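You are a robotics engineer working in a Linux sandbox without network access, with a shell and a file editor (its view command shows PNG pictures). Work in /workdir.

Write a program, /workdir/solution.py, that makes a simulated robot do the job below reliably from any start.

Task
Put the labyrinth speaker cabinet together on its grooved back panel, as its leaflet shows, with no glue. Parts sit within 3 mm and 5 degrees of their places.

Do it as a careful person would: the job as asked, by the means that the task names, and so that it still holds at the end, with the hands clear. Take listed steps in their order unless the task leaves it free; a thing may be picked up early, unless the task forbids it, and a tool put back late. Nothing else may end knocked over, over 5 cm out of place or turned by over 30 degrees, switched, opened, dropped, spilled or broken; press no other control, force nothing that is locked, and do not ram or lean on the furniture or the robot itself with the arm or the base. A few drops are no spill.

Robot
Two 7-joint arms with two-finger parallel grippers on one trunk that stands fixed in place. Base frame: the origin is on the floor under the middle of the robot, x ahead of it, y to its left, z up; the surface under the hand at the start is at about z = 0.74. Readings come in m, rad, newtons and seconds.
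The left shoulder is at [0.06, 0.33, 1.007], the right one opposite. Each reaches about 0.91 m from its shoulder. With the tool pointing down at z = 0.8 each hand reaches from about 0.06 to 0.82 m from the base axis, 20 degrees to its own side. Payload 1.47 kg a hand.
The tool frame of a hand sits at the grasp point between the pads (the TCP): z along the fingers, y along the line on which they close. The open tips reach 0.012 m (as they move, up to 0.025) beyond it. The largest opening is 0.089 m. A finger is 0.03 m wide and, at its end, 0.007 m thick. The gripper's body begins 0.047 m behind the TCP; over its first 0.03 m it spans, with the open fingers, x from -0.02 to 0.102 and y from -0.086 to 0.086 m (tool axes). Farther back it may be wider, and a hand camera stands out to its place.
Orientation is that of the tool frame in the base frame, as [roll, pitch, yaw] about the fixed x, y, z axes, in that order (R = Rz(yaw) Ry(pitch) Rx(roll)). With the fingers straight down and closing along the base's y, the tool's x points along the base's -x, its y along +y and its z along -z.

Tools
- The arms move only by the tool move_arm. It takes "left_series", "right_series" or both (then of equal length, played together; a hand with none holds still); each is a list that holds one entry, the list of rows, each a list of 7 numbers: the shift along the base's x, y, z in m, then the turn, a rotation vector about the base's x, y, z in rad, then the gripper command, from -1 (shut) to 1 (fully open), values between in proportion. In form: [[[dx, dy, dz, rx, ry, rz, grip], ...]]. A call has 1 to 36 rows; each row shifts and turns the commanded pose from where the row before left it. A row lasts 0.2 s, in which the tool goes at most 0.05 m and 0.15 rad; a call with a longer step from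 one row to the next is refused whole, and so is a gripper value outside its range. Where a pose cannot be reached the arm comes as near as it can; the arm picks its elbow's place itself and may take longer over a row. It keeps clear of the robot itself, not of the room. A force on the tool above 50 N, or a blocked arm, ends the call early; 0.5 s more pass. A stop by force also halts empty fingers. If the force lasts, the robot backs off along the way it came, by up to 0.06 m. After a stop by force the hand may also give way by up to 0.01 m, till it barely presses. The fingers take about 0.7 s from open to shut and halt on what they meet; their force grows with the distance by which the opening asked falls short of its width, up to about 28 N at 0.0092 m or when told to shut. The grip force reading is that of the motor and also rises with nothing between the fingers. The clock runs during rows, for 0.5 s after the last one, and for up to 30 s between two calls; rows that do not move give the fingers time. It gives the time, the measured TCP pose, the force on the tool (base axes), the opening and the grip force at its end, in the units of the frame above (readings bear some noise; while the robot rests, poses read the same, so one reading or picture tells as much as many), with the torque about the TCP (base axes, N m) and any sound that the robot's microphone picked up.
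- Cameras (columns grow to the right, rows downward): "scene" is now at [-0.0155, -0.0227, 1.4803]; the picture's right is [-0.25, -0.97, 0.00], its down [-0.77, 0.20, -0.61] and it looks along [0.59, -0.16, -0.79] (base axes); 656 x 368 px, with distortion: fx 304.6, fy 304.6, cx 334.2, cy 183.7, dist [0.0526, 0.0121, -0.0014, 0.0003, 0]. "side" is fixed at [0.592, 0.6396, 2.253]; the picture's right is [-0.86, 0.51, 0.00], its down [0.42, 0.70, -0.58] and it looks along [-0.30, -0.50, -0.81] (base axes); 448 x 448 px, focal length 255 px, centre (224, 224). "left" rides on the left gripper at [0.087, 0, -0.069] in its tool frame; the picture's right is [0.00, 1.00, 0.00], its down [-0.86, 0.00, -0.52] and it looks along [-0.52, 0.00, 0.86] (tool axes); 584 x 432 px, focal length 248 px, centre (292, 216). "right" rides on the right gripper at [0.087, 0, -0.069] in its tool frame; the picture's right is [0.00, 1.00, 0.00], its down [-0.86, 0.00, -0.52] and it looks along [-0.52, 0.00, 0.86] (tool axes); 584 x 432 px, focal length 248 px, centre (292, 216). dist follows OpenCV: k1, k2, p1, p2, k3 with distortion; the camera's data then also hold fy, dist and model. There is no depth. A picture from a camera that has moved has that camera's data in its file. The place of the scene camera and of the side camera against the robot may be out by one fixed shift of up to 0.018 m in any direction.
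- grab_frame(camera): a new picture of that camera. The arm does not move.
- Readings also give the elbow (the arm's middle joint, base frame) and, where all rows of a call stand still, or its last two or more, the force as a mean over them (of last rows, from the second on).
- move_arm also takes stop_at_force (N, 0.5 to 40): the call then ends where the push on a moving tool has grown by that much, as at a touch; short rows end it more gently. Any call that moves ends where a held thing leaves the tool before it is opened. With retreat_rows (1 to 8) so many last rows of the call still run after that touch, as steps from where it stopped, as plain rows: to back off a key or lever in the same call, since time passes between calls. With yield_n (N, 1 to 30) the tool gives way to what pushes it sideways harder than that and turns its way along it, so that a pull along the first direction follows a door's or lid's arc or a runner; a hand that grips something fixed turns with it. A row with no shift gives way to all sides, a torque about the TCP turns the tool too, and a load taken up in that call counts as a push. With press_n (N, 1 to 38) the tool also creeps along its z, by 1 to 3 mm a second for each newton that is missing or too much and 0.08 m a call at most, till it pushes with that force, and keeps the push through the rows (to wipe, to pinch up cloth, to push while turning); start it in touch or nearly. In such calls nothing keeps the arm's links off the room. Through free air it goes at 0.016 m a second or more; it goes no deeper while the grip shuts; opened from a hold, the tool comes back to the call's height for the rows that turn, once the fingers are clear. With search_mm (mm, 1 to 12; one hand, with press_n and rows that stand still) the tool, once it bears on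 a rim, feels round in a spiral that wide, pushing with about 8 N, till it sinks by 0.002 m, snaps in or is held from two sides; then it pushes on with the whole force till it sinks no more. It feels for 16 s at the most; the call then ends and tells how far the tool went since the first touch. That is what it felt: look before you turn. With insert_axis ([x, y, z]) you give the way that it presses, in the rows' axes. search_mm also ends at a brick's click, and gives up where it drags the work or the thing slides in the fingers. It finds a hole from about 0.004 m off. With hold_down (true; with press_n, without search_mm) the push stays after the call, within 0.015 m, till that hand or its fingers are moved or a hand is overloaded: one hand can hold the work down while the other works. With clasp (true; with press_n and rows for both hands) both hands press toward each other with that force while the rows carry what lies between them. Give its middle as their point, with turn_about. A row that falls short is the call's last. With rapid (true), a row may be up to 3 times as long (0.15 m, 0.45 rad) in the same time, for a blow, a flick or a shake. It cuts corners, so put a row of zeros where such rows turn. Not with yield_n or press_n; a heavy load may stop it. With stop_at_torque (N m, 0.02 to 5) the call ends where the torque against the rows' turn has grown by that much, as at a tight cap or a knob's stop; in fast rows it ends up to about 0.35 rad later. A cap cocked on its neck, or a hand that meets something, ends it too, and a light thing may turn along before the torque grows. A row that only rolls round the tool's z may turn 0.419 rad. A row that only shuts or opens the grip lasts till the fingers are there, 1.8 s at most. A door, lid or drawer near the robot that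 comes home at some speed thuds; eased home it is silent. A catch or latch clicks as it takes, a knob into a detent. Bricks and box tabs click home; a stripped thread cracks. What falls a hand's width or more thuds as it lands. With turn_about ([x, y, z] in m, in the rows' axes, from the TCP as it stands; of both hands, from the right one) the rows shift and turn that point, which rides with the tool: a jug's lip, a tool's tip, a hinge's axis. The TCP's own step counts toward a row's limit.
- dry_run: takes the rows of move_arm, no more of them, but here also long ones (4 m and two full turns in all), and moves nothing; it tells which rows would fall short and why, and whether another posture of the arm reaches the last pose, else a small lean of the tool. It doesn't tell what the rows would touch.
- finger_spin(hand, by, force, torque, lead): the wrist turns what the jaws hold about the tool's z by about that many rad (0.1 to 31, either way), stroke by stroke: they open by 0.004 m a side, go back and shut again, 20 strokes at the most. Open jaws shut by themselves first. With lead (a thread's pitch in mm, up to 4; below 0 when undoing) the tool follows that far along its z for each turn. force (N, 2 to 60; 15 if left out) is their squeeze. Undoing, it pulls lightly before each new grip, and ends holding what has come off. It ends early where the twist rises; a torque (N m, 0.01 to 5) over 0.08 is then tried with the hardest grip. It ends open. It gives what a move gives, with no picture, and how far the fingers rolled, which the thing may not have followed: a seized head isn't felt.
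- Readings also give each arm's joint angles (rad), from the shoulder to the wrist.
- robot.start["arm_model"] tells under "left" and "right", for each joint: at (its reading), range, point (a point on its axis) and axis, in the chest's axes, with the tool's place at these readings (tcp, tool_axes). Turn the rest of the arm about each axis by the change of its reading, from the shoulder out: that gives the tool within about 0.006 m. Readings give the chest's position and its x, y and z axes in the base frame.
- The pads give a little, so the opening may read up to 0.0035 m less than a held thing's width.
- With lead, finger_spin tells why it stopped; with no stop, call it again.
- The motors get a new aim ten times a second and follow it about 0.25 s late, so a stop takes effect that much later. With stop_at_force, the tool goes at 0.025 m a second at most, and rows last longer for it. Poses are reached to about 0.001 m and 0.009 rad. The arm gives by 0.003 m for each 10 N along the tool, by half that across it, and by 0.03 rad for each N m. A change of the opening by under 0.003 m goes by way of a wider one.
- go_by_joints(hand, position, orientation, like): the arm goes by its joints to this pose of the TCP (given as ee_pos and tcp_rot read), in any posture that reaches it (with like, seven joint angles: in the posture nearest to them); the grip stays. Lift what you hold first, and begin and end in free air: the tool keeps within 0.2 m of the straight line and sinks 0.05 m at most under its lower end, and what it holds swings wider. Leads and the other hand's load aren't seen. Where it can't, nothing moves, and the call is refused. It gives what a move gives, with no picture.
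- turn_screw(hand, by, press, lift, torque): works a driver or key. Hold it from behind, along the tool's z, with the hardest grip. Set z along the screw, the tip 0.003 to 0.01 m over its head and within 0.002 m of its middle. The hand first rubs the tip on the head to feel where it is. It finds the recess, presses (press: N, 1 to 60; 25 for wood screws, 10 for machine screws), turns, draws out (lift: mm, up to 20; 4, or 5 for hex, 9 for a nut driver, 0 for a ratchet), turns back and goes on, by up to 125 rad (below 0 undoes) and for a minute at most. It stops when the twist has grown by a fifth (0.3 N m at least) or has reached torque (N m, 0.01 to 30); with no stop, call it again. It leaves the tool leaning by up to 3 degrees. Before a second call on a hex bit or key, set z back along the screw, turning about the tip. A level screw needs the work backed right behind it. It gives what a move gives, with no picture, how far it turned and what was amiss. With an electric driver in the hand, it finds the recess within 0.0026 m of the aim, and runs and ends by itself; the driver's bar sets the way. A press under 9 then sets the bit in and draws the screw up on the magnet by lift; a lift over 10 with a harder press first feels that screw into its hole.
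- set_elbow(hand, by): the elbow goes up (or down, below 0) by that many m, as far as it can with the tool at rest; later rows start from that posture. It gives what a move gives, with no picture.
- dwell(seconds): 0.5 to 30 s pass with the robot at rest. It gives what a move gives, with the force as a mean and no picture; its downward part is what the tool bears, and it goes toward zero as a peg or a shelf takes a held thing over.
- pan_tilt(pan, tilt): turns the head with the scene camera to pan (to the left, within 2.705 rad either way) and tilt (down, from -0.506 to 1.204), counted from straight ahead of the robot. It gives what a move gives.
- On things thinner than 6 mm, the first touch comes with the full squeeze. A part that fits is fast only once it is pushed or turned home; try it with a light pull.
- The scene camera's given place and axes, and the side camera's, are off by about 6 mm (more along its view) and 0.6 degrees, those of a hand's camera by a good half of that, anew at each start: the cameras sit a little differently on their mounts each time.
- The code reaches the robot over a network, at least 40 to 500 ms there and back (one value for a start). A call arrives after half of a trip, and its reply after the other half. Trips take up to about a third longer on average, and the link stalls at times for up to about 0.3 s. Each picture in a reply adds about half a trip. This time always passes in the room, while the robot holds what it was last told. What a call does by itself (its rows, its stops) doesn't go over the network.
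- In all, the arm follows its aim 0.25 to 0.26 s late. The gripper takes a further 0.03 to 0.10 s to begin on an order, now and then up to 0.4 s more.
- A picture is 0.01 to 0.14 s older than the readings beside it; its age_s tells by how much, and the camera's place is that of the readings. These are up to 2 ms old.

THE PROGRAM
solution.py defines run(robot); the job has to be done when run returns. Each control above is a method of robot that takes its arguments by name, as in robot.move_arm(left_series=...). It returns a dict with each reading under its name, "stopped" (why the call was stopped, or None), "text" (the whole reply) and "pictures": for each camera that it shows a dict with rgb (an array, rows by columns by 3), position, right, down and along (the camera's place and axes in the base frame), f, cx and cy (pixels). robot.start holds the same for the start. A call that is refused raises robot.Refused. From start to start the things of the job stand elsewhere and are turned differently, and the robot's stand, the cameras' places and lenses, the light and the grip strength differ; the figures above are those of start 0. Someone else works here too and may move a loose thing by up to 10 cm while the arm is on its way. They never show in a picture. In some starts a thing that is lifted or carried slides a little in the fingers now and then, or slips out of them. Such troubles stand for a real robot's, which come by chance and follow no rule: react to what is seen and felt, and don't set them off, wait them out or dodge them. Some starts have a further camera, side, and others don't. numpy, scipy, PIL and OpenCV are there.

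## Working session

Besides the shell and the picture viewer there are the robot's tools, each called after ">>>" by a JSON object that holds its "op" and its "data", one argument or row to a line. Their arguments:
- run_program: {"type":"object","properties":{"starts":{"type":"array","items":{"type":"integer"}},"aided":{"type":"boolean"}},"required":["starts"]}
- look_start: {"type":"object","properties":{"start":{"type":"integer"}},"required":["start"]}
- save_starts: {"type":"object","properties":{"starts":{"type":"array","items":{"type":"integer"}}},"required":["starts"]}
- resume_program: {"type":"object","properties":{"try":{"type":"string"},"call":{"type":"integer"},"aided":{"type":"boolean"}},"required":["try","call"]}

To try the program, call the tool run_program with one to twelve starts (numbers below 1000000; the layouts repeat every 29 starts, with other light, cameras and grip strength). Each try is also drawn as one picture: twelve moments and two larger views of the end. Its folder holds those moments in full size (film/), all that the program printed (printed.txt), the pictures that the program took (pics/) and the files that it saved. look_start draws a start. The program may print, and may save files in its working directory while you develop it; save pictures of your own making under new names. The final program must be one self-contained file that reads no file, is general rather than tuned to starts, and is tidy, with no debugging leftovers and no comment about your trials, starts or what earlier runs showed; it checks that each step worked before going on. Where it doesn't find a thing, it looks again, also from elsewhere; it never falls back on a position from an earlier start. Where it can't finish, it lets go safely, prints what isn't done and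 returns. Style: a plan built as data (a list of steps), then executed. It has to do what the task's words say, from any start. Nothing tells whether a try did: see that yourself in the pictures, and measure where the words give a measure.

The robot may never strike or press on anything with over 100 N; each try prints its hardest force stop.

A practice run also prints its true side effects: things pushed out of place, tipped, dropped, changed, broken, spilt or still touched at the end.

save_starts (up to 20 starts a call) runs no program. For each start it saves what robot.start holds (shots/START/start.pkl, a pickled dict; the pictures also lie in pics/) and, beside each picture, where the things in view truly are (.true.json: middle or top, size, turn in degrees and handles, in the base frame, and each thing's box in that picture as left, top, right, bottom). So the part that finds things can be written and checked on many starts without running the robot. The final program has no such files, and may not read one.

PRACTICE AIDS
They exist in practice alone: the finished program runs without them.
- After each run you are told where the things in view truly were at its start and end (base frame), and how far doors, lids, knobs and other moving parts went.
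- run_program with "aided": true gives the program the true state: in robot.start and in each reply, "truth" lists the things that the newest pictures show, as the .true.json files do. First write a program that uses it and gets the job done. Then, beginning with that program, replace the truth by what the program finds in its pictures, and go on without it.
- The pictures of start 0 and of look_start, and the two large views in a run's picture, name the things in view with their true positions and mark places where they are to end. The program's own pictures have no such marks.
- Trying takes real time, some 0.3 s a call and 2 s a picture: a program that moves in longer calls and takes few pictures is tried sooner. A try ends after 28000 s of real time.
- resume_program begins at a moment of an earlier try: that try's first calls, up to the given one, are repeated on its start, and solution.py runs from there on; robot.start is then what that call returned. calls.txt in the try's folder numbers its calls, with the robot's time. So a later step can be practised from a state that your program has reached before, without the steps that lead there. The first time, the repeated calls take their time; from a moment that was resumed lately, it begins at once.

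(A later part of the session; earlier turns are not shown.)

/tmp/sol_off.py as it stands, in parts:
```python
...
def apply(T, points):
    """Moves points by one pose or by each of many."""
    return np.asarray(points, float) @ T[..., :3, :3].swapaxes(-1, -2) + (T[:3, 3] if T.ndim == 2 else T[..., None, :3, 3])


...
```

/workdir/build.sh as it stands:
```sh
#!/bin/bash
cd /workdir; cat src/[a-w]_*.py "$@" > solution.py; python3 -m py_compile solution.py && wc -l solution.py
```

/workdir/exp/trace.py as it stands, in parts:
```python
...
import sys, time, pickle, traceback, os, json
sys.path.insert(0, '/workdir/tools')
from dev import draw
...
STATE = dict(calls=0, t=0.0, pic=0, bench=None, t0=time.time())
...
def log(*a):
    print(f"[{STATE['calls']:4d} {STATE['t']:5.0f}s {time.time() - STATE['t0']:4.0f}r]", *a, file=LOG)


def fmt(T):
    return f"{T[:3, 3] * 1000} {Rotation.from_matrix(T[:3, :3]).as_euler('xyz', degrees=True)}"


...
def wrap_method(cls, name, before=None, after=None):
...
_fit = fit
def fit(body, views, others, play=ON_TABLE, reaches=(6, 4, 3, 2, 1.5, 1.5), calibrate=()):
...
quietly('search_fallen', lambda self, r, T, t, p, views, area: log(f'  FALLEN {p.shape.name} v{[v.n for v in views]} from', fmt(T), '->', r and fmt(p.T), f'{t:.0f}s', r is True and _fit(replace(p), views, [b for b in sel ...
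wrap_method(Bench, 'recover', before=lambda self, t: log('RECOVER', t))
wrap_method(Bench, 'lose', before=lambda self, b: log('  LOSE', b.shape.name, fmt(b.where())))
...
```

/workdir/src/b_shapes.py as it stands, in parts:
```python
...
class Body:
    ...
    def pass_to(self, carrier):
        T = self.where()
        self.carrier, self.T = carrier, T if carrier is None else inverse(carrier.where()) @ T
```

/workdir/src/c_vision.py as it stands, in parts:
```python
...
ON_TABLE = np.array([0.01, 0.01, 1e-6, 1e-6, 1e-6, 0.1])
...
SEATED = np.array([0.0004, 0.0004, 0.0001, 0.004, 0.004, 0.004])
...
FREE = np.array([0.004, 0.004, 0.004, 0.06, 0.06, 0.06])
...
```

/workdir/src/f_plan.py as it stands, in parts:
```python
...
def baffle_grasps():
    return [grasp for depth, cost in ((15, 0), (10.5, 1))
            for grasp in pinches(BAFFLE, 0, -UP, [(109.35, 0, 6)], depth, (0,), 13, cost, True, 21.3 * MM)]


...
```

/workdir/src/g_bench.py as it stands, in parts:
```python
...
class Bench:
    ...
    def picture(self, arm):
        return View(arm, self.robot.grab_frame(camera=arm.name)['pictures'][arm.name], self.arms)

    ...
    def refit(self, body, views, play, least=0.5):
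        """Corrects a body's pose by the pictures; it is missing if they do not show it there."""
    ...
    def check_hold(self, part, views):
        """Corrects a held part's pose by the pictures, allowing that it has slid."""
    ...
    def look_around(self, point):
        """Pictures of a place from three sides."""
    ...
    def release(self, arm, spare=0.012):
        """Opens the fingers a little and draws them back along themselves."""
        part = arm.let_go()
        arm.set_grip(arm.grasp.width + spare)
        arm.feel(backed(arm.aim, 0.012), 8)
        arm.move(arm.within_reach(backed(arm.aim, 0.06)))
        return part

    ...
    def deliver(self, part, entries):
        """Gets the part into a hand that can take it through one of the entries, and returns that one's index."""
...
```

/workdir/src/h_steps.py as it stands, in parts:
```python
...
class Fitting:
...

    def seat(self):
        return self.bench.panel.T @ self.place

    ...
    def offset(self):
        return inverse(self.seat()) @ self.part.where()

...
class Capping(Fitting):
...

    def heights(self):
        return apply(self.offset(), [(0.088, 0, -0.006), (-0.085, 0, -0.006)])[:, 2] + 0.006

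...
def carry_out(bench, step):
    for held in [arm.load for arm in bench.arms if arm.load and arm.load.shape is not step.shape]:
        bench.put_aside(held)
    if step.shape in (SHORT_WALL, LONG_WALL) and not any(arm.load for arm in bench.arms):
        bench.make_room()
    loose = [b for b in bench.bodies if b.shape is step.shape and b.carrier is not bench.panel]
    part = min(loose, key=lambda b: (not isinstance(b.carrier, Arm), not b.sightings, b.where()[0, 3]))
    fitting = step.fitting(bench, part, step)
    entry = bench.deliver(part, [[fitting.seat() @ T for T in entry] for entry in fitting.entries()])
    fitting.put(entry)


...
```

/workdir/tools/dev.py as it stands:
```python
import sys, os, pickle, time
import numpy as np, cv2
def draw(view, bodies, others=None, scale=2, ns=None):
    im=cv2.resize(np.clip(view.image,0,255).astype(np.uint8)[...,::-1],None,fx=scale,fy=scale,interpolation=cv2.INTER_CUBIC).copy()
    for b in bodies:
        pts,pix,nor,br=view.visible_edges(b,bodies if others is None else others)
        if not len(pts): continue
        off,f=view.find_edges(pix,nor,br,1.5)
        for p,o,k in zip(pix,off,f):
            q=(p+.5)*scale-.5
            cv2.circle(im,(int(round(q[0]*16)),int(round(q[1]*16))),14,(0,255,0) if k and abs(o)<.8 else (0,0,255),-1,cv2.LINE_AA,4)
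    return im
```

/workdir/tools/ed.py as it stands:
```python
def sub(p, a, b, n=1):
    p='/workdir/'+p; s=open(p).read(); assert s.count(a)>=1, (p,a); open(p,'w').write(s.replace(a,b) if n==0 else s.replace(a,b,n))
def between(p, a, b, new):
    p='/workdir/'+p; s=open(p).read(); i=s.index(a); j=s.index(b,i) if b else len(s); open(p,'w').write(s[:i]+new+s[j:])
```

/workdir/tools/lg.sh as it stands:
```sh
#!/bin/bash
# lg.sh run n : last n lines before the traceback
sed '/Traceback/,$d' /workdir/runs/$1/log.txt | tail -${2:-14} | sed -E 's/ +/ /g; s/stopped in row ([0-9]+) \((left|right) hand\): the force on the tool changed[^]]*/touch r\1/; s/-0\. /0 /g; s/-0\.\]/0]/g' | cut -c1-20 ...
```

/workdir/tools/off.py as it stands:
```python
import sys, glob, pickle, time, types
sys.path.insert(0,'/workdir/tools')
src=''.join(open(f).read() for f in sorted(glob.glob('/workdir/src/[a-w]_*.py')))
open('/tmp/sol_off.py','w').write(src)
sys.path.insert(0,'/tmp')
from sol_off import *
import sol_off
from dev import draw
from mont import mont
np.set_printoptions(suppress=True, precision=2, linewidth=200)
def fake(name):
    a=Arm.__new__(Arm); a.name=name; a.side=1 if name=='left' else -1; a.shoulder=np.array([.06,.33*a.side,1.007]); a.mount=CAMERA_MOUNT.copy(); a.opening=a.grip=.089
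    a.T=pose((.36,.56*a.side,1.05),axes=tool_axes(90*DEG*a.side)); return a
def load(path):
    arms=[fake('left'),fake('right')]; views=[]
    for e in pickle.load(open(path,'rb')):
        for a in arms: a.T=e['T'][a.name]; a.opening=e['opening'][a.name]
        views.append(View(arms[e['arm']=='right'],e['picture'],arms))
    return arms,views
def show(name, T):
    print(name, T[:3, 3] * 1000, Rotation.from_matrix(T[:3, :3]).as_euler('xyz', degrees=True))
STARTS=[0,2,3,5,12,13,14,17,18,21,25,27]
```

>>> {"op": "resume_program", "data": {
  "try": "015_start0",
  "call": 347
}}

```text
start 0: the program ran to its end; ended at 759 s after 147 calls; force stops 0; side effects: lb baffle is still touched; picture: runs/019_start0/film.png
truly, at the start (base frame, m): grooved back panel middle [0.498, -0.093, 0.747], turned -26.0 degrees; long wall middle [0.781, 0.288, 0.778], turned -68.0 degrees; long wall middle [0.744, 0.274, 0.778], turned -68.0 degrees; short wall middle [0.706, 0.259, 0.778], turned -68.0 degrees; short wall middle [0.669, 0.244, 0.778], turned -68.0 degrees; walnut divider middle [0.632, 0.229, 0.778], turned -68.0 degrees; walnut divider middle [0.595, 0.215, 0.778], turned -68.0 degrees; walnut divider middle [0.558, 0.2, 0.778], turned -68.0 degrees; foam damper middle [0.735, 0.003, 0.763], turned 159.0 degrees; foam damper middle [0.514, 0.1, 0.763], turned -142.0 degrees; short dowel middle [0.756, -0.167, 0.764], turned -106.0 degrees; short dowel middle [0.746, -0.202, 0.764], turned -106.0 degrees; short dowel middle [0.735, -0.236, 0.764], turned -106.0 degrees; short dowel middle [0.725, -0.271, 0.764], turned -106.0 degrees; bamboo baffle middle [0.589, -0.308, 0.774], turned -84.0 degrees; panel rest middle [0.588, -0.303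, 0.754], turned -84.0 degrees
truly, at the end (base frame, m): grooved back panel middle [0.494, -0.091, 0.747], turned -26.0 degrees; long wall middle [0.524, -0.029, 0.779], turned -26.0 degrees; long wall middle [0.464, -0.153, 0.779], turned -26.0 degrees; short wall middle [0.592, -0.139, 0.779], turned 64.0 degrees; short wall middle [0.396, -0.044, 0.779], turned -116.0 degrees; walnut divider middle [0.542, -0.135, 0.779], turned -116.0 degrees; walnut divider middle [0.513, -0.08, 0.779], turned -116.0 degrees; walnut divider middle [0.452, -0.091, 0.779], turned -116.0 degrees; foam damper middle [0.528, -0.108, 0.778], turned 155.0 degrees; foam damper middle [0.483, -0.085, 0.778], turned 154.0 degrees; bamboo baffle middle [0.493, -0.091, 0.84], turned -26.0 degrees; panel rest middle [0.588, -0.303, 0.754], turned -84.0 degrees; dowel block middle [0.741, -0.219, 0.75], turned -106.0 degrees; black banana plug middle [0.53, 0.605, 0.746], turned -90.0 degrees; blue banana plug middle [0.53, 0.565, 0.746], turned -90.0 degrees; black banana plug middle [0.53, 0.645, 0.746], turned -90.0 degrees
baffle: the back panel is not where it was

  File "solution.py", line 1496, in look
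    self.bench.refit(self.bench.panel, [view], ON_TABLE)
    ~~~~~~~~~~~~~~~~^^^^^^^^^^^^^^^^^^^^^^^^^^^^^^^^^^^^
  File "solution.py", line 1243, in refit
    raise Trouble('is not where it was', body)
<run_path>.Trouble: the back panel is not where it was
```

```bash
cd /workdir && tools/lg.sh 019_start0 100 | grep -v "fit back\|fit dowel\|pick\|holds\|move enter\|push [0-9]" | cut -c1-150
```

```text
[ 347 0s 0r] STEP first dowel
[ 373 572s 34r] move_arm right {'stop_at_force': 1.5} [-2.8 -0.9 13.3] [ 0. -15.9 0 ] F [-0.4 0.1 1.1] op 6.2 ['touch r3] 
[ 374 576s 39r] move_arm right {'press_n': 4} [-0.3 -0.4 4. ] [ 0.1 0.1 -0.3] F [-0.6 0.4 2.4] op 6.2 [] 
[ 375 579s 42r] move_arm right {'press_n': 8} [ 0.1 0.3 -0.6] [ 0.1 0.1 -0.1] F [-1.4 0.2 6.7] op 6.2 [] 
[ 382 589s 48r] move_arm right {'stop_at_force': 3} [ 386. -117.2 847.2] [-180. 0. 153.8] F [-0.3 0.4 1.1] op 0.0 ['touch r6] 
[ 383 590s 50r] move_arm right {'press_n': 8} [ 386.8 -115.8 846.8] [179.8 0.1 153.8] F [-1.4 -0.1 7.2] op 0.0 [] 
[ 383 590s 50r] push -0.19984465358569015 [-1.4 -0.1 7.2]
[ 384 592s 51r] STEP second dowel
[ 405 622s 78r] move_arm right {'stop_at_force': 1.5} [ 2.6 0.4 14.8] [0 15.8 -0.3] F [ 0.7 -0.8 0.1] op 5.8 ['touch r3] 
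[ 406 626s 84r] move_arm right {'press_n': 4} [0.6 0.7 3.8] [0 -0.4 -0.3] F [ 1.1 -1.1 2.4] op 5.8 [] 
[ 407 629s 88r] move_arm right {'press_n': 8} [0.8 1.4 0.6] [ 0.1 -0.3 -0.2] F [-1.4 -1.7 7. ] op 5.8 [] 
[ 414 639s 99r] move_arm right {'stop_at_force': 3} [ 540.5 -190.7 847.3] [179.9 0.1 -26.2] F [-0.3 -0.8 1. ] op 0.0 ['touch r6] 
[ 415 641s 101r] move_arm right {'press_n': 8} [ 541.2 -190.2 847. ] [-179.9 -0.1 -26.2] F [-0.5 -0.9 6.9] op 0.0 [] 
[ 416 642s 102r] STEP third dowel
[ 437 670s 131r] move_arm right {'stop_at_force': 1.5} [ 2.6 -0.1 14.7] [ 0.3 16.1 0.1] F [ 0.4 -0.6 0.3] op 6.1 ['touch r3] 
[ 438 675s 137r] move_arm right {'press_n': 4} [0.4 0.3 1.7] [ 0.3 -0.1 0. ] F [-0.4 -0.8 3.2] op 6.1 [] 
[ 439 678s 141r] move_arm right {'press_n': 8} [0.5 1. 1.6] [ 0.3 0 0. ] F [-1.5 -0.9 7.5] op 6.1 [] 
[ 446 687s 148r] move_arm right {'stop_at_force': 3} [600.7 -66.9 847.2] [-180. 0.1 -26. ] F [0.2 0.8 1.2] op 0.0 ['touch r6] 
[ 447 689s 150r] move_arm right {'press_n': 8} [602.5 -64.8 847. ] [-179.6 0. -25.9] F [-1.5 0.1 6.9] op 0.0 [] 
[ 448 690s 152r] STEP fourth dowel
[ 469 719s 181r] move_arm right {'stop_at_force': 1.5} [ 2.1 0.8 14.7] [ 0. 16. -0.2] F [-0.7 0.1 1.3] op 6.0 ['touch r3] 
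[ 470 723s 187r] move_arm right {'press_n': 4} [-0.1 0.8 1.4] [ 0.2 0. -0.1] F [ 0.2 -0.7 3.7] op 6.0 [] 
[ 471 726s 191r] move_arm right {'press_n': 8} [-0.2 1.4 1.5] [ 0.4 0.1 -0.2] F [-0.2 -1.3 7.6] op 6.0 [] 
[ 478 736s 199r] move_arm right {'stop_at_force': 3} [447.8 7.9 847.2] [179.8 -0.1 -26.1] F [-0.6 -0.2 0.7] op 0.0 ['touch r6] 
[ 479 738s 200r] move_arm right {'press_n': 8} [448.5 9.2 846.8] [-179.8 -0.2 -26.1] F [-0.3 -0.3 6.7] op 0.0 [] 
[ 479 738s 200r] push -0.1998435405404786 [-0.3 -0.3 6.7]
[ 480 739s 201r] STEP baffle
[ 483 743s 204r] fit baffle v[17] r5 sup 0.97/286 moved [-0.6 0.4 0. ] [ 0. 0 0.1] -> [ 560.4 -337.1 774. ] [ 0 0. -149.9]
[ 491 756s 218r] hold baffle v[18] moved [ 0.1 0 7.5] [-1.8 0.4 0. ] sup 0.94
[ 494 759s 222r] hold baffle v[19] moved [0. 0. 0.] [-0.1 0. 0. ] sup 0.93
```

```bash
cd /workdir && tools/lg.sh 019_start0 7 | cut -c1-150; python tools/vw.py 019_start0 16 17 18r 19
```

```text
[ 487 749s 208r] holds 20.9 F [-0.2 0 0.1] q [ 0.6 0.2 -0.7 2.5 0.2 0.6 0.7]
[ 488 750s 209r] move enter 0 value 0.2
[ 491 756s 218r] hold baffle v[18] moved [ 0.1 0 7.5] [-1.8 0.4 0. ] sup 0.94
[ 491 756s 218r] fit back panel v[18] r5 sup 1.00/6 moved [-0.6 0.2 0. ] [0 0 -0.6] -> [493.3 -90.8 747.5] [ 0. 0. -26.4]
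[ 494 759s 222r] hold baffle v[19] moved [0. 0. 0.] [-0.1 0. 0. ] sup 0.93
[ 494 759s 223r] fit back panel v[19] r5 sup 0.00/1 moved [-2.1 -1.9 0 ] [ 0. 0. -0.9] -> [491.2 -92.8 747.5] [ 0. 0. -27.4]
[ 494 759s 223r] fit back panel v[19] r14 sup 0.00/0 moved [-7. -6.4 0 ] [ 0. 0. -2.9] -> [486.3 -97.2 747.5] [ 0. 0. -29.4]
```

View /workdir/view/m0.png

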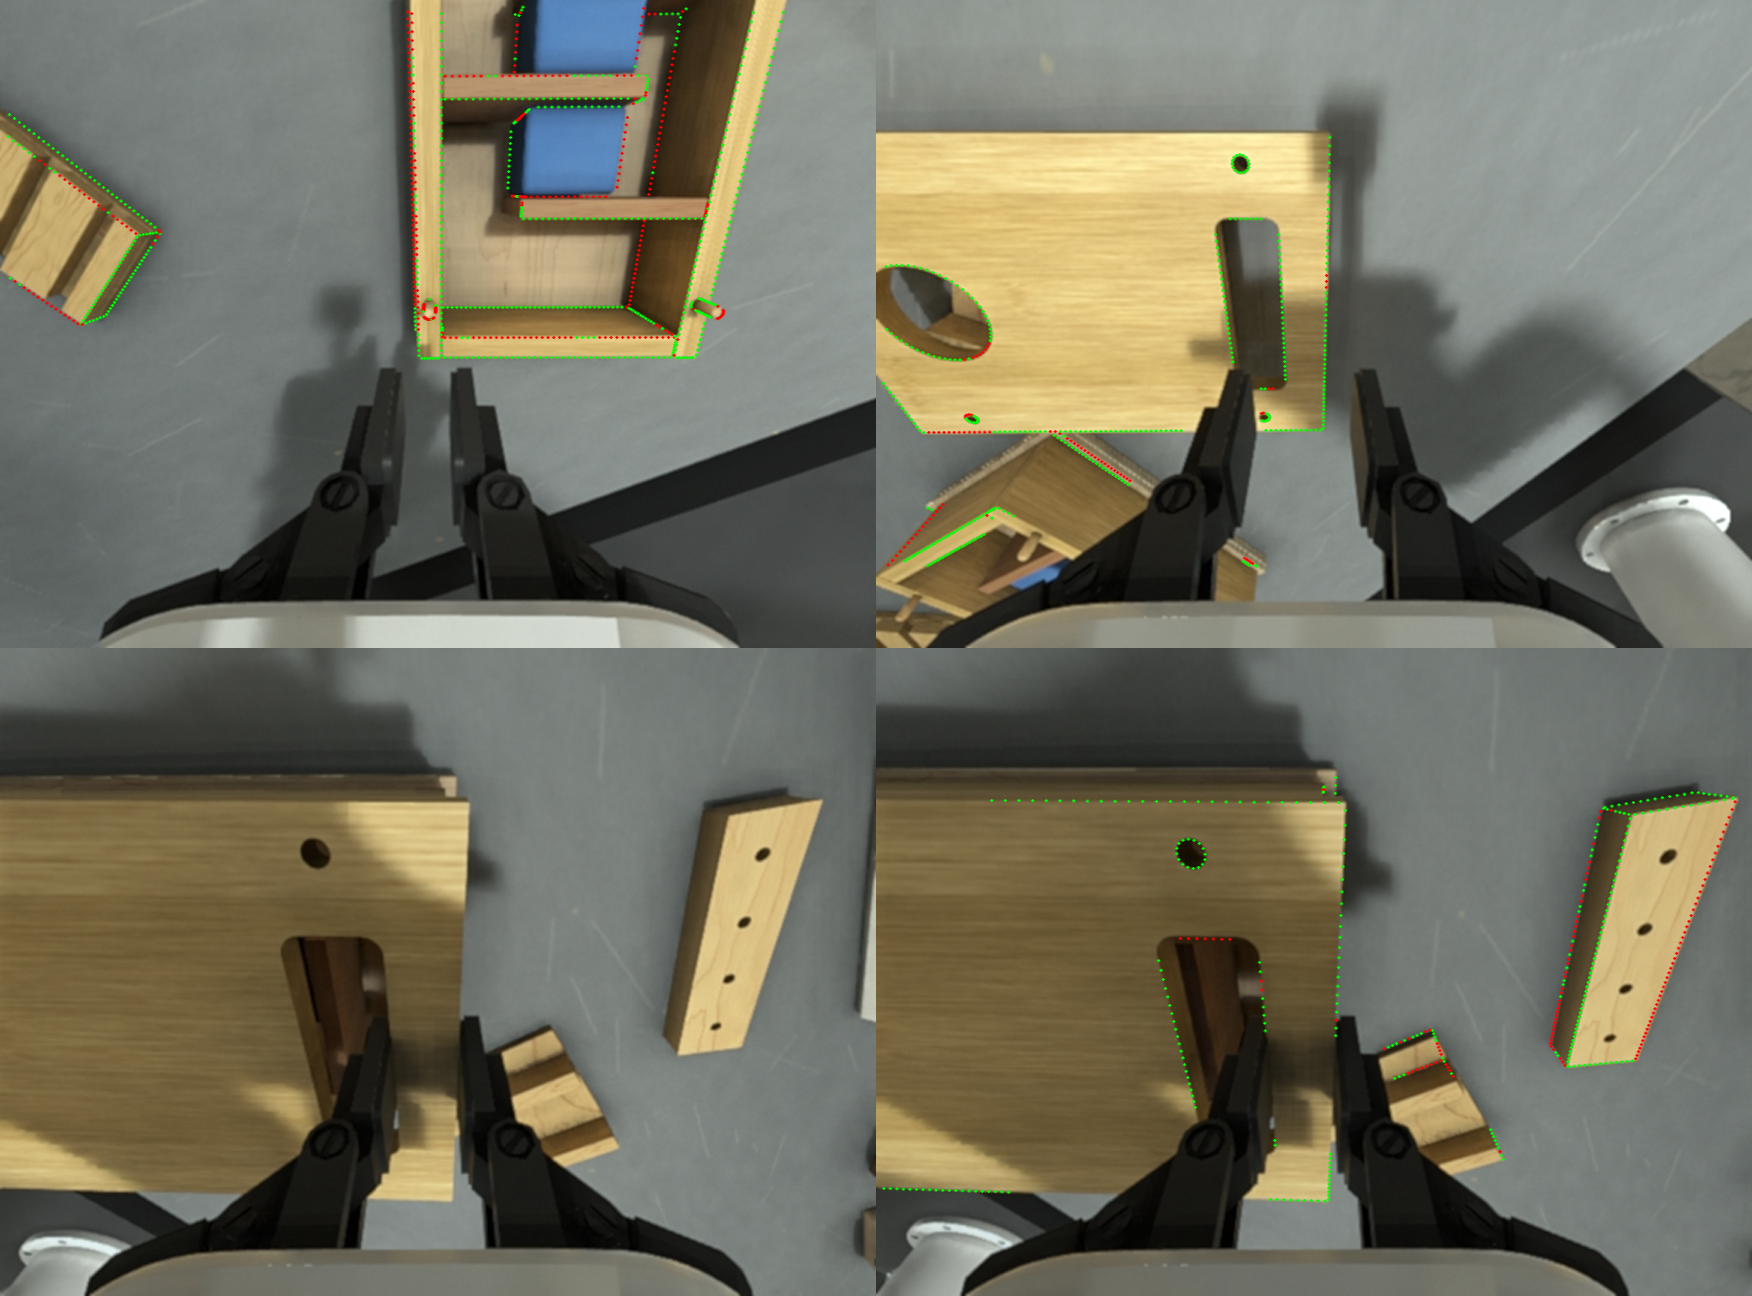

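```bash
cd /workdir && python - <<'EOF'
import sys; sys.path.insert(0,'/workdir/tools')
from ed import *
p='src/h_steps.py'
sub(p,'''    def heights(self):
        return apply(self.offset(), [(0.088''','''    def prepare(self):
        """Inspects the cabinet while it is open, as the baffle will hide it."""
        views = self.bench.look_around(self.seat()[:3, 3])
        self.bench.refit(self.bench.panel, views, ON_TABLE)
        self.bench.audit(views)

    def look(self):
        self.bench.check_hold(self.part, [self.bench.picture(self.arm)])

    def leave(self):
        self.bench.release(self.arm, 0.01)
        views = self.bench.look_around(self.seat()[:3, 3])
        fit(self.part, views, self.bench.bodies, FREE); self.part.pass_to(self.bench.panel)
        fit(self.bench.panel, views, self.bench.bodies); fit(self.part, views, self.bench.bodies, FREE); log('FINAL', fmt(self.part.T))

    def heights(self):
        return apply(self.offset(), [(0.088''')
sub(p,'''    def seat(self):
        return self.bench''','''    def prepare(self):
        pass

    def seat(self):
        return self.bench''')
sub(p,'''    entry = bench.deliver(''','''    fitting.prepare()
    entry = bench.deliver(''')
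sub('src/f_plan.py',"((15, 0), (10.5, 1))","((22, 0), (15, 0.5), (10.5, 1))")
sub('exp/trace.py',"wrap_method(Bench, 'recover'","""_audit = Bench.audit
def audit(self, views):
    STATE['quiet'] = True
    try: _audit(self, views)
    finally: STATE['quiet'] = False
    rs = [(b, _fit(replace(b), views, [o for o in self.bodies if o is not b], SEATED, (3, 2, 1.5))) for b in self.bodies if not isinstance(b.carrier, Arm)]
    log('  audit', [v.n for v in views], ' '.join(f'{b.shape.name[:3]}{r.support:.2f}/{r.count}' for b, r in rs if r.count > 15))
Bench.audit = audit
wrap_method(Bench, 'recover'""")
EOF
./build.sh exp/trace.py; ls /workdir/runs/019_start0/state_0480* > exp/resume.txt
```

```text
1926 solution.py
```

>>> {"op": "resume_program", "data": {
  "try": "019_start0",
  "call": 480
}}

```text
start 0: the program ran to its end; ended at 809 s after 51 calls; force stops 0; side effects: none; picture: runs/020_start0/film.png
truly, at the start (base frame, m): grooved back panel middle [0.498, -0.093, 0.747], turned -26.0 degrees; long wall middle [0.781, 0.288, 0.778], turned -68.0 degrees; long wall middle [0.744, 0.274, 0.778], turned -68.0 degrees; short wall middle [0.706, 0.259, 0.778], turned -68.0 degrees; short wall middle [0.669, 0.244, 0.778], turned -68.0 degrees; walnut divider middle [0.632, 0.229, 0.778], turned -68.0 degrees; walnut divider middle [0.595, 0.215, 0.778], turned -68.0 degrees; walnut divider middle [0.558, 0.2, 0.778], turned -68.0 degrees; foam damper middle [0.735, 0.003, 0.763], turned 159.0 degrees; foam damper middle [0.514, 0.1, 0.763], turned -142.0 degrees; short dowel middle [0.756, -0.167, 0.764], turned -106.0 degrees; short dowel middle [0.746, -0.202, 0.764], turned -106.0 degrees; short dowel middle [0.735, -0.236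, 0.764], turned -106.0 degrees; short dowel middle [0.725, -0.271, 0.764], turned -106.0 degrees; bamboo baffle middle [0.589, -0.308, 0.774], turned -84.0 degrees; panel rest middle [0.588, -0.303, 0.754], turned -84.0 degrees
truly, at the end (base frame, m): grooved back panel middle [0.494, -0.091, 0.747], turned -26.0 degrees; long wall middle [0.524, -0.029, 0.779], turned -26.0 degrees; long wall middle [0.464, -0.153, 0.779], turned -26.0 degrees; short wall middle [0.592, -0.139, 0.779], turned 64.0 degrees; short wall middle [0.396, -0.044, 0.779], turned -116.0 degrees; walnut divider middle [0.542, -0.135, 0.779], turned -116.0 degrees; walnut divider middle [0.513, -0.08, 0.779], turned -116.0 degrees; walnut divider middle [0.452, -0.091, 0.779], turned -116.0 degrees; foam damper middle [0.528, -0.108, 0.778], turned 155.0 degrees; foam damper middle [0.483, -0.085, 0.778], turned 154.0 degrees; short dowel middle [0.601, -0.066, 0.808], turned 168.0 degrees; short dowel middle [0.541, -0.19, 0.808], turned 169.0 degrees; bamboo baffle middle [0.495, -0.09, 0.815], turned -26.0 degrees; black banana plug middle [0.53, 0.605, 0.746], turned -90.0 degrees; blue banana plug middle [0.53, 0.565, 0.746], turned -90.0 degrees; black banana plug middle [0.53, 0.645, 0.746], turned -90.0 degrees
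 ~~~~~~~~~^^^^^^^^^^^^^
  File "solution.py", line 1908, in carry_out
    return _carry_out(bench, step)
  File "solution.py", line 1752, in carry_out
    part = min(loose, key=lambda b: (not isinstance(b.carrier, Arm), not b.sightings, b.where()[0, 3]))
ValueError: min() iterable argument is empty
```

```bash
cd /workdir && tools/lg.sh 020_start0 100 | cut -c1-220
```

```text
[ 480 0s 163r] STEP baffle
[ 489 751s 171r] fit back panel v[1, 2, 3] r5 sup 0.80/3666 moved [ 0. 0. 0] [0 0. -0.1] -> [494. -91. 747.5] [ 0. 0. -25.9]
[ 489 751s 171r] LOSE back panel [494. -91. 747.5] [ 0. 0. -25.9]
[ 489 751s 172r] audit [1, 2, 3] baf0.99/759 baf0.42/108 rac0.75/417 dow0.99/347
[ 489 751s 172r] pick baffle right at [ 560.3 -336.8 774. ] [ 0. 0 -149.8] grasp [109.4 0. 7.9] [180. 0. 90.] spare 0.314 wrist 0.99
[ 492 759s 176r] fit baffle v[4] r5 sup 1.00/280 moved [0 -0.1 0. ] [ 0. 0 0] -> [ 560.3 -337. 774. ] [ 0. 0. -149.9]
[ 496 765s 180r] holds 21.0 F [-0.2 0.2 0. ] q [ 0.5 0.2 -0.6 2.5 0.2 0.5 0.7]
[ 497 767s 181r] move enter 0 value 0.0
[ 500 772s 186r] hold baffle v[5] moved [ 1.1 0 9. ] [-1.3 0.2 0. ] sup 0.93
[ 503 774s 189r] hold baffle v[6] moved [0. 0. 0.] [-0.1 0.1 0. ] sup 0.93
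[ 505 777s 191r] hold baffle v[7] moved [ 0.1 0 0. ] [0 0. 0.] sup 0.92
[ 510 782s 195r] settled [ 4.2 -0.3 32.3] [-0.2 10.3 0.2]
[ 511 783s 196r] move_arm right {'stop_at_force': 1.5} [ 4.3 0.3 29.1] [-0.1 10.3 0.2] F [ 0.4 0.6 -2. ] op 21.3 ['touch r3] 
[ 511 783s 196r] touch [13.4 44.5]
[ 512 784s 197r] move_arm right {'press_n': 4} [ 2. -0.3 24.4] [-0.2 10.3 0.2] F [-0.2 -0.1 -2.8] op 21.3 [] 
[ 512 784s 197r] heights [ 8.7 39.8] [-1.4 -2.4 0.5]
[ 514 786s 200r] move_arm right {'press_n': 4} [ 0.1 -0.2 6.4] [0.2 3. 0.3] F [-0.4 -0.1 -0.2] op 21.3 [] 
[ 514 786s 200r] heights [ 1.8 10.8] [ 0.6 -3.4 0. ]
[ 516 788s 203r] move_arm right {'press_n': 4} [-0.4 0.7 1.5] [-0.3 0.1 -0.3] F [ 0. 0.1 -2.5] op 21.3 [] 
[ 516 788s 203r] heights [1.3 1.7] [-1.2 -3. 0. ]
[ 518 791s 208r] move_arm right {'press_n': 8} [0.4 1.2 0.7] [ 0.1 0. -0.1] F [-1.6 -0.4 4.6] op 21.3 [] 
[ 518 791s 208r] heights [0.6 0.7] [ 1.4 -2.4 1. ]
[ 531 809s 223r] fit baffle v[12, 13, 14] r6 sup 0.98/1397 moved [-0.1 -0.3 -0.1] [-0.3 0.1 0.1] -> [494.7 -90.4 815.6] [ -0.2 0 -25.9]
[ 531 809s 223r] fit back panel v[12, 13, 14] r6 sup 0.94/1477 moved [0. 0. 0.] [ 0. 0 0] -> [494. -91. 747.5] [ 0. 0. -25.9]
[ 531 809s 223r] fit baffle v[12, 13, 14] r6 sup 0.98/1397 moved [ 0. 0 0] [0 0 0.] 
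[ 531 809s 223r] FINAL [ 0.4 0.9 68.1] [-0.2 0 0. ]
[ 531 809s 223r] STEP first divider
```

```bash
cd /workdir && python - <<'EOF'
import cv2,glob,numpy as np
fs=sorted(glob.glob('runs/005_start0/pics/*_right.png'))[4:16]; print([f[-13:-10] for f in fs])
ims=[cv2.resize(cv2.imread(f),None,fx=.66,fy=.66,interpolation=cv2.INTER_AREA) for f in fs]
while len(ims)%4: ims.append(ims[0]*0)
cv2.imwrite('view/m0.png',np.vstack([np.hstack(ims[i:i+4]) for i in range(0,len(ims),4)]))
EOF
```

```text
['012', '014', '016', '020', '022', '025', '027']
```

View /workdir/view/m0.png

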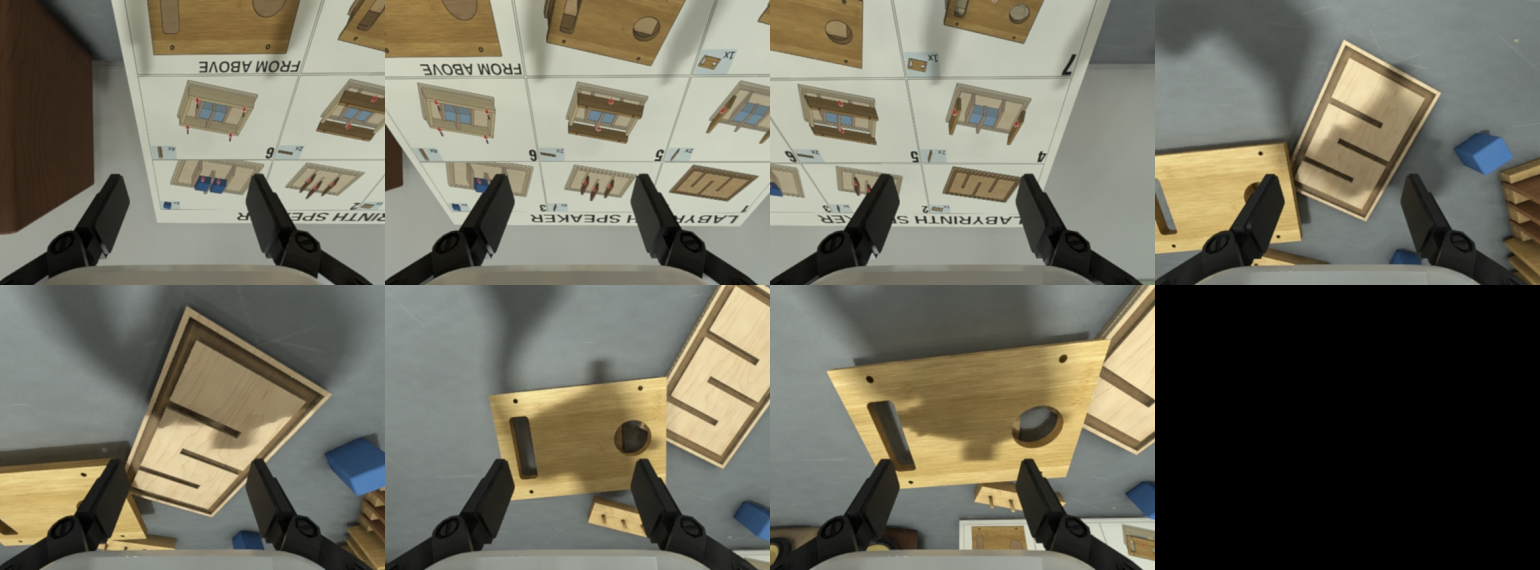

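```bash
cd /workdir; ls; wc -l src/*.py; cat build.sh; cat src/a_base.py src/b_shapes.py
```

```text
__pycache__
build.sh
exp
pics
runs
shots
solution.py
src
start0
tools
view
  104 src/a_base.py
  193 src/b_shapes.py
  178 src/c_vision.py
  178 src/d_search.py
  164 src/e_arm.py
  268 src/f_plan.py
  377 src/g_bench.py
  318 src/h_steps.py
 1780 total
#!/bin/bash
cd /workdir; cat src/[a-w]_*.py "$@" > solution.py; python3 -m py_compile solution.py && wc -l solution.py
"""Assembles the labyrinth speaker cabinet on its grooved back panel."""
from dataclasses import dataclass, replace
from functools import lru_cache

import cv2
import numpy as np
from scipy.ndimage import gaussian_filter1d
from scipy.spatial.transform import Rotation

MM = 1e-3
DEG = np.pi / 180
TABLE = 0.74
UP = np.array([0.0, 0.0, 1.0])
DOWNWARD = np.diag([-1.0, 1.0, -1.0])


class Trouble(Exception):
    """Something did not go as intended; body is the thing that it concerns, if any."""

    def __init__(self, text, body=None):
        super().__init__(text if body is None else f'the {body.shape.name} {text}')
        self.body = body


class Astray(Trouble):
    """A part has left the fingers, or lies in them in an unknown way."""


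# ---------------------------------------------------------------- geometry

def spin(vector):
    return Rotation.from_rotvec(vector).as_matrix()


def turn_of(matrix):
    return Rotation.from_matrix(matrix[:3, :3]).as_rotvec()


def pose(place=(0, 0, 0), yaw=0.0, axes=None):
    T = np.eye(4)
    T[:3, :3] = spin(UP * yaw) if axes is None else axes
    T[:3, 3] = place
    return T


def twist(step):
    return pose(step[:3], axes=spin(step[3:]))


def inverse(T):
    return pose(-T[:3, :3].T @ T[:3, 3], axes=T[:3, :3].T)


def apply(T, points):
    """Moves points by one pose or by each of many."""
    return np.asarray(points, float) @ T[..., :3, :3].swapaxes(-1, -2) + (T[:3, 3] if T.ndim == 2 else T[..., None, :3, 3])


def shifted(T, shift):
    return pose(T[:3, 3] + shift, axes=T[:3, :3])


def raised(T, height):
    return shifted(T, UP * height)


def backed(T, distance):
    return shifted(T, -T[:3, 2] * distance)


def unit(vector):
    return vector / np.maximum(np.linalg.norm(vector, axis=-1, keepdims=True), 1e-12)


def wrap(angle, period=2 * np.pi):
    return (angle + period / 2) % period - period / 2


def yaw_of(T):
    return np.arctan2(T[1, 0], T[0, 0])


def gap(A, B):
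    """The shift and the turn, in base axes, that lead from pose A to pose B."""
    return B[:3, 3] - A[:3, 3], turn_of(B[:3, :3] @ A[:3, :3].T)


def tool_axes(heading, lean=(0, 0, 0)):
    return spin(lean) @ spin(UP * heading) @ DOWNWARD


def heading_of(T):
    """The turn about the vertical of one tool pose or many."""
    axes = T[..., :3, :3] @ DOWNWARD
    return np.arctan2(axes[..., 1, 0] - axes[..., 0, 1], axes[..., 0, 0] + axes[..., 1, 1])


def lean_of(T):
    axis = np.cross(-UP, T[:3, 2])
    return unit(axis) * np.arctan2(np.linalg.norm(axis), -T[2, 2])


def turned_about(point, turn):
    return pose(point) @ pose(axes=spin(turn)) @ pose(-np.asarray(point))


# ---------------------------------------------------------------- the kit's shapes

AXES = np.eye(3)
WOOD, BLUE = 1, -1


def grid(*ranges):
    return np.stack(np.meshgrid(*ranges, indexing='ij'), -1).reshape(-1, len(ranges))


def rectangle(x, y):
    return [(-x, -y), (x, -y), (x, y), (-x, y)]


def box_distance(points, T, half):
    """The distance of points from a box, below zero inside it."""
    beyond = np.abs(apply(inverse(T), points)) - half
    return np.linalg.norm(np.maximum(beyond, 0), axis=-1) + np.minimum(beyond.max(-1), 0)


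def box_skin(half, spacing):
    """Points all over the surface of a box."""
    points = grid(*[np.linspace(-h, h, int(np.ceil(2 * h / spacing)) + 1) for h in half])
    return points[(np.abs(points) > half - 1e-6).any(1)]


class Shape:
    """A box with sampled edges. A sample holds a point, a tangent, the normals of the two faces
    that meet there, their widths, and a flag that says that the first face is the brighter one."""

    def __init__(self, name, size_mm, tint=WOOD):
        self.name, self.tint = name, tint
        self.half = np.array(size_mm) * MM / 2
        self.corners = grid(*[(-1, 1)] * 3) * self.half
        self.core = grid(*[np.linspace(2 * MM - h, h - 2 * MM, 1 + int(h > 8 * MM) + int(h / 0.02))
                           if h > 8 * MM else [0] for h in self.half])
        self.skin = box_skin(self.half, 8 * MM)
        self.rows = np.zeros((0, 15))

    def add(self, *row):
        self.rows = np.vstack([self.rows, np.hstack(row)])

    def edge(self, a, b, first, second, first_width, second_width, bright=False):
        length = np.linalg.norm(b - a)
        count = int(max(length / (3 * MM), min(length / (1.2 * MM), 7), 1))
        margin = min(1.5 * MM, length / 2)
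        for along in np.linspace(margin, length - margin, count):
            self.add(a + unit(b - a) * along, np.cross(first, second), first, second,
                     first_width, second_width, bright)

    def rim(self, points_mm, depth=1.0, bright=False, closed=True):
        """Adds a line of edges of the top face, which lies to the left of it."""
        points = [np.array([x * MM, y * MM, self.half[2]]) for x, y in points_mm]
        for a, b in zip(points, points[1:] + points[:closed]):
            self.edge(a, b, UP, np.cross(unit(b - a), UP), 1.0, depth, bright)
        return self

    def hole(self, x, y, radius):
        for angle in np.linspace(0, 2 * np.pi, int(max(16, 2.5 * radius)), endpoint=False):
            out = spin(UP * angle)[:, 0]
            point = np.array([x * MM, y * MM, self.half[2]]) + out * radius * MM
            self.add(point, np.cross(out, UP), UP, -out, 1.0, 1.0, True)
        return self

    def box_edges(self, bevel=0.0):
        for i, j, k in ((2, 0, 1), (2, 1, 0), (0, 1, 2)):
            for si, sj in grid((1, -1), (1, -1)):
                middle = (AXES[i] * si + AXES[j] * sj) * (self.half - bevel * MM)
                reach = AXES[k] * self.half[k]
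                self.edge(middle - reach, middle + reach, AXES[i] * si, AXES[j] * sj,
                          2 * self.half[j], 2 * self.half[i])
        return self

    def edges(self, eye):
        return self.rows

    def depth_below(self, T):
        """How far the shape reaches below its middle at this pose."""
        return np.abs(T[..., 2, :3]) @ self.half


class Rod(Shape):
    """A round rod along z, whose outline depends on where it is seen from."""

    def edges(self, eye):
        radius, end = self.half[0], self.half[2]
        facing = np.arctan2(eye[1], eye[0])
        aside = np.arccos(min(radius / np.hypot(eye[0], eye[1]), 1.0))
        rest = np.r_[unit(eye), unit(eye), 1.0, 1.0, 0]
        rows = []
        for side in (1, -1):
            out = spin(UP * (facing + side * aside))[:, 0]
            for z in np.linspace(2 * MM - end, end - 2 * MM, 20):
                rows.append(np.r_[out * radius + UP * z, UP, rest])
            for angle in facing + np.pi * (side * eye[2] > end) + np.linspace(-0.9, 0.9, 9):
                out = spin(UP * angle)[:, 0]
                rows.append(np.r_[out * radius + UP * side * end, np.cross(UP, out), rest])
        return np.array(rows)

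    def depth_below(self, T):
        upright = np.abs(T[..., 2, 2])
        return upright * self.half[2] + np.sqrt(np.maximum(1 - upright ** 2, 0)) * self.half[0]


class Cushion(Shape):
    """A box with rounded edges, of which only the outline is sharp."""
    rounding = 2.5 * MM

    def edges(self, eye):
        points, tangents, first, second = np.split(self.rows[:, :12], 4, axis=1)
        inner = points - (first + second) * self.rounding
        sight = unit(eye - inner)
        out = unit(np.cross(tangents, sight))
        out *= np.sign((out * (first + second)).sum(1, keepdims=True))
        keep = (first * sight).sum(1) * (second * sight).sum(1) < 0
        keep &= (np.abs(inner) <= self.half - self.rounding + 1e-6).all(1)
        rest = np.tile([1.0, 1.0, 0], (len(points), 1))
        return np.hstack([inner + out * self.rounding, tangents, sight, sight, rest])[keep]


def make_panel():
    x, y, w, e = 102.8, 62.8, 4.7, 25.4
    land = [(-x, -y), (-38 - w, -y), (-38 - w, e), (-38 + w, e), (-38 + w, -y),
            (62 - w, -y), (62 - w, e), (62 + w, e), (62 + w, -y), (x, -y), (x, y),
            (12 + w, y), (12 + w, -e), (12 - w, -e), (12 - w, y), (-x, y)]
    shape = Shape('back panel', (240, 160, 15)).rim(rectangle(120, 80), 15 * MM, True)
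    return shape.rim(rectangle(115.2, 75.2)[::-1], bright=True).rim(land, bright=True)


def make_baffle():
    shape = Shape('baffle', (240, 160, 12)).rim(rectangle(120, 80), 12 * MM).hole(-72.3, 0, 26.5)
    for ends in (((71.3, -42), (71.3, 42)), ((77, 47.3), (93, 47.3)),
                 ((98.7, 42), (98.7, -42)), ((93, -47.3), (77, -47.3))):
        shape.rim(ends, bright=True, closed=False)
    for x, y in rectangle(85, 69):
        shape.hole(x, y, 3.3)
    shape.core = shape.core[(np.abs(shape.core[:, 0]) < 0.04) | (np.abs(shape.core[:, 0]) > 0.105)
                            | (np.abs(shape.core[:, 1]) > 0.055)]
    return shape


def composite(base, riders):
    """One shape for a base with things on it, made of the upward edges of them all."""
    shape = Shape(base.name, 2 * base.half / MM)
    pieces = [(base, np.eye(4))] + riders
    shape.core = np.vstack([apply(T, piece.core) for piece, T in pieces])
    for piece, T in pieces:
        directions = piece.rows[:, 3:12].reshape(-1, 3) @ T[:3, :3].T
        rows = np.hstack([apply(T, piece.rows[:, :3]), directions.reshape(-1, 9), piece.rows[:, 12:]])
        keep = np.maximum(rows[:, 8], rows[:, 11]) > 0.7
        for other, S in riders:
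            keep &= box_distance(rows[:, :3] + UP * 5 * MM, S, other.half) > 2 * MM
        shape.rows = np.vstack([shape.rows, rows[keep]])
    return shape


PANEL = make_panel()
BAFFLE = make_baffle()
DIVIDER = Shape('divider', (88, 9, 60)).box_edges(0.25)
SHORT_WALL = Shape('short wall', (125, 12, 60)).box_edges(0.2)
LONG_WALL = Shape('long wall', (230, 12, 60)).box_edges().hole(-85, 0, 3.2).hole(85, 0, 3.2)
DAMPER = Cushion('damper', (39, 46, 46), BLUE).box_edges()
DOWEL = Rod('dowel', (6, 6, 30)).box_edges()
BLOCK = Shape('dowel block', (150, 40, 20)).box_edges()
RACK = Shape('rack', (80, 280, 20)).box_edges()
REST = Shape('baffle rest', (120, 100, 28)).box_edges()
MOUTH = Shape('dowel hole', (44, 12, 60)).hole(0, 0, 3.2)
MOUTH.rim([(-22, -6), (22, -6)], 0.06, closed=False).rim([(22, 6), (-22, 6)], 0.06, closed=False)
DOT = Shape('dot', (1, 1, 1))
CABINET = Shape('cabinet', (230, 150, 160))

IN_RACK = [(board, pose((0, 0.04 * (slot - 3), 0.028)))
           for slot, board in enumerate([DIVIDER] * 3 + [SHORT_WALL] * 2 + [LONG_WALL] * 2)]
IN_BLOCK = [(DOWEL, pose((0.036 * (hole - 1.5), 0, 0.014))) for hole in range(4)]
UNDER_BAFFLE = pose((-0.005, 0, -0.02))


@dataclass(eq=False)
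class Body:
    """A thing at the pose T, which is relative to its carrier: a hand, another body or nothing."""
    shape: Shape
    T: np.ndarray
    carrier: object = None
    sightings: tuple = ()

    def where(self, tools=None):
        return self.T if self.carrier is None else self.carrier.where(tools) @ self.T

    def pass_to(self, carrier):
        T = self.where()
        self.carrier, self.T = carrier, T if carrier is None else inverse(carrier.where()) @ T
```

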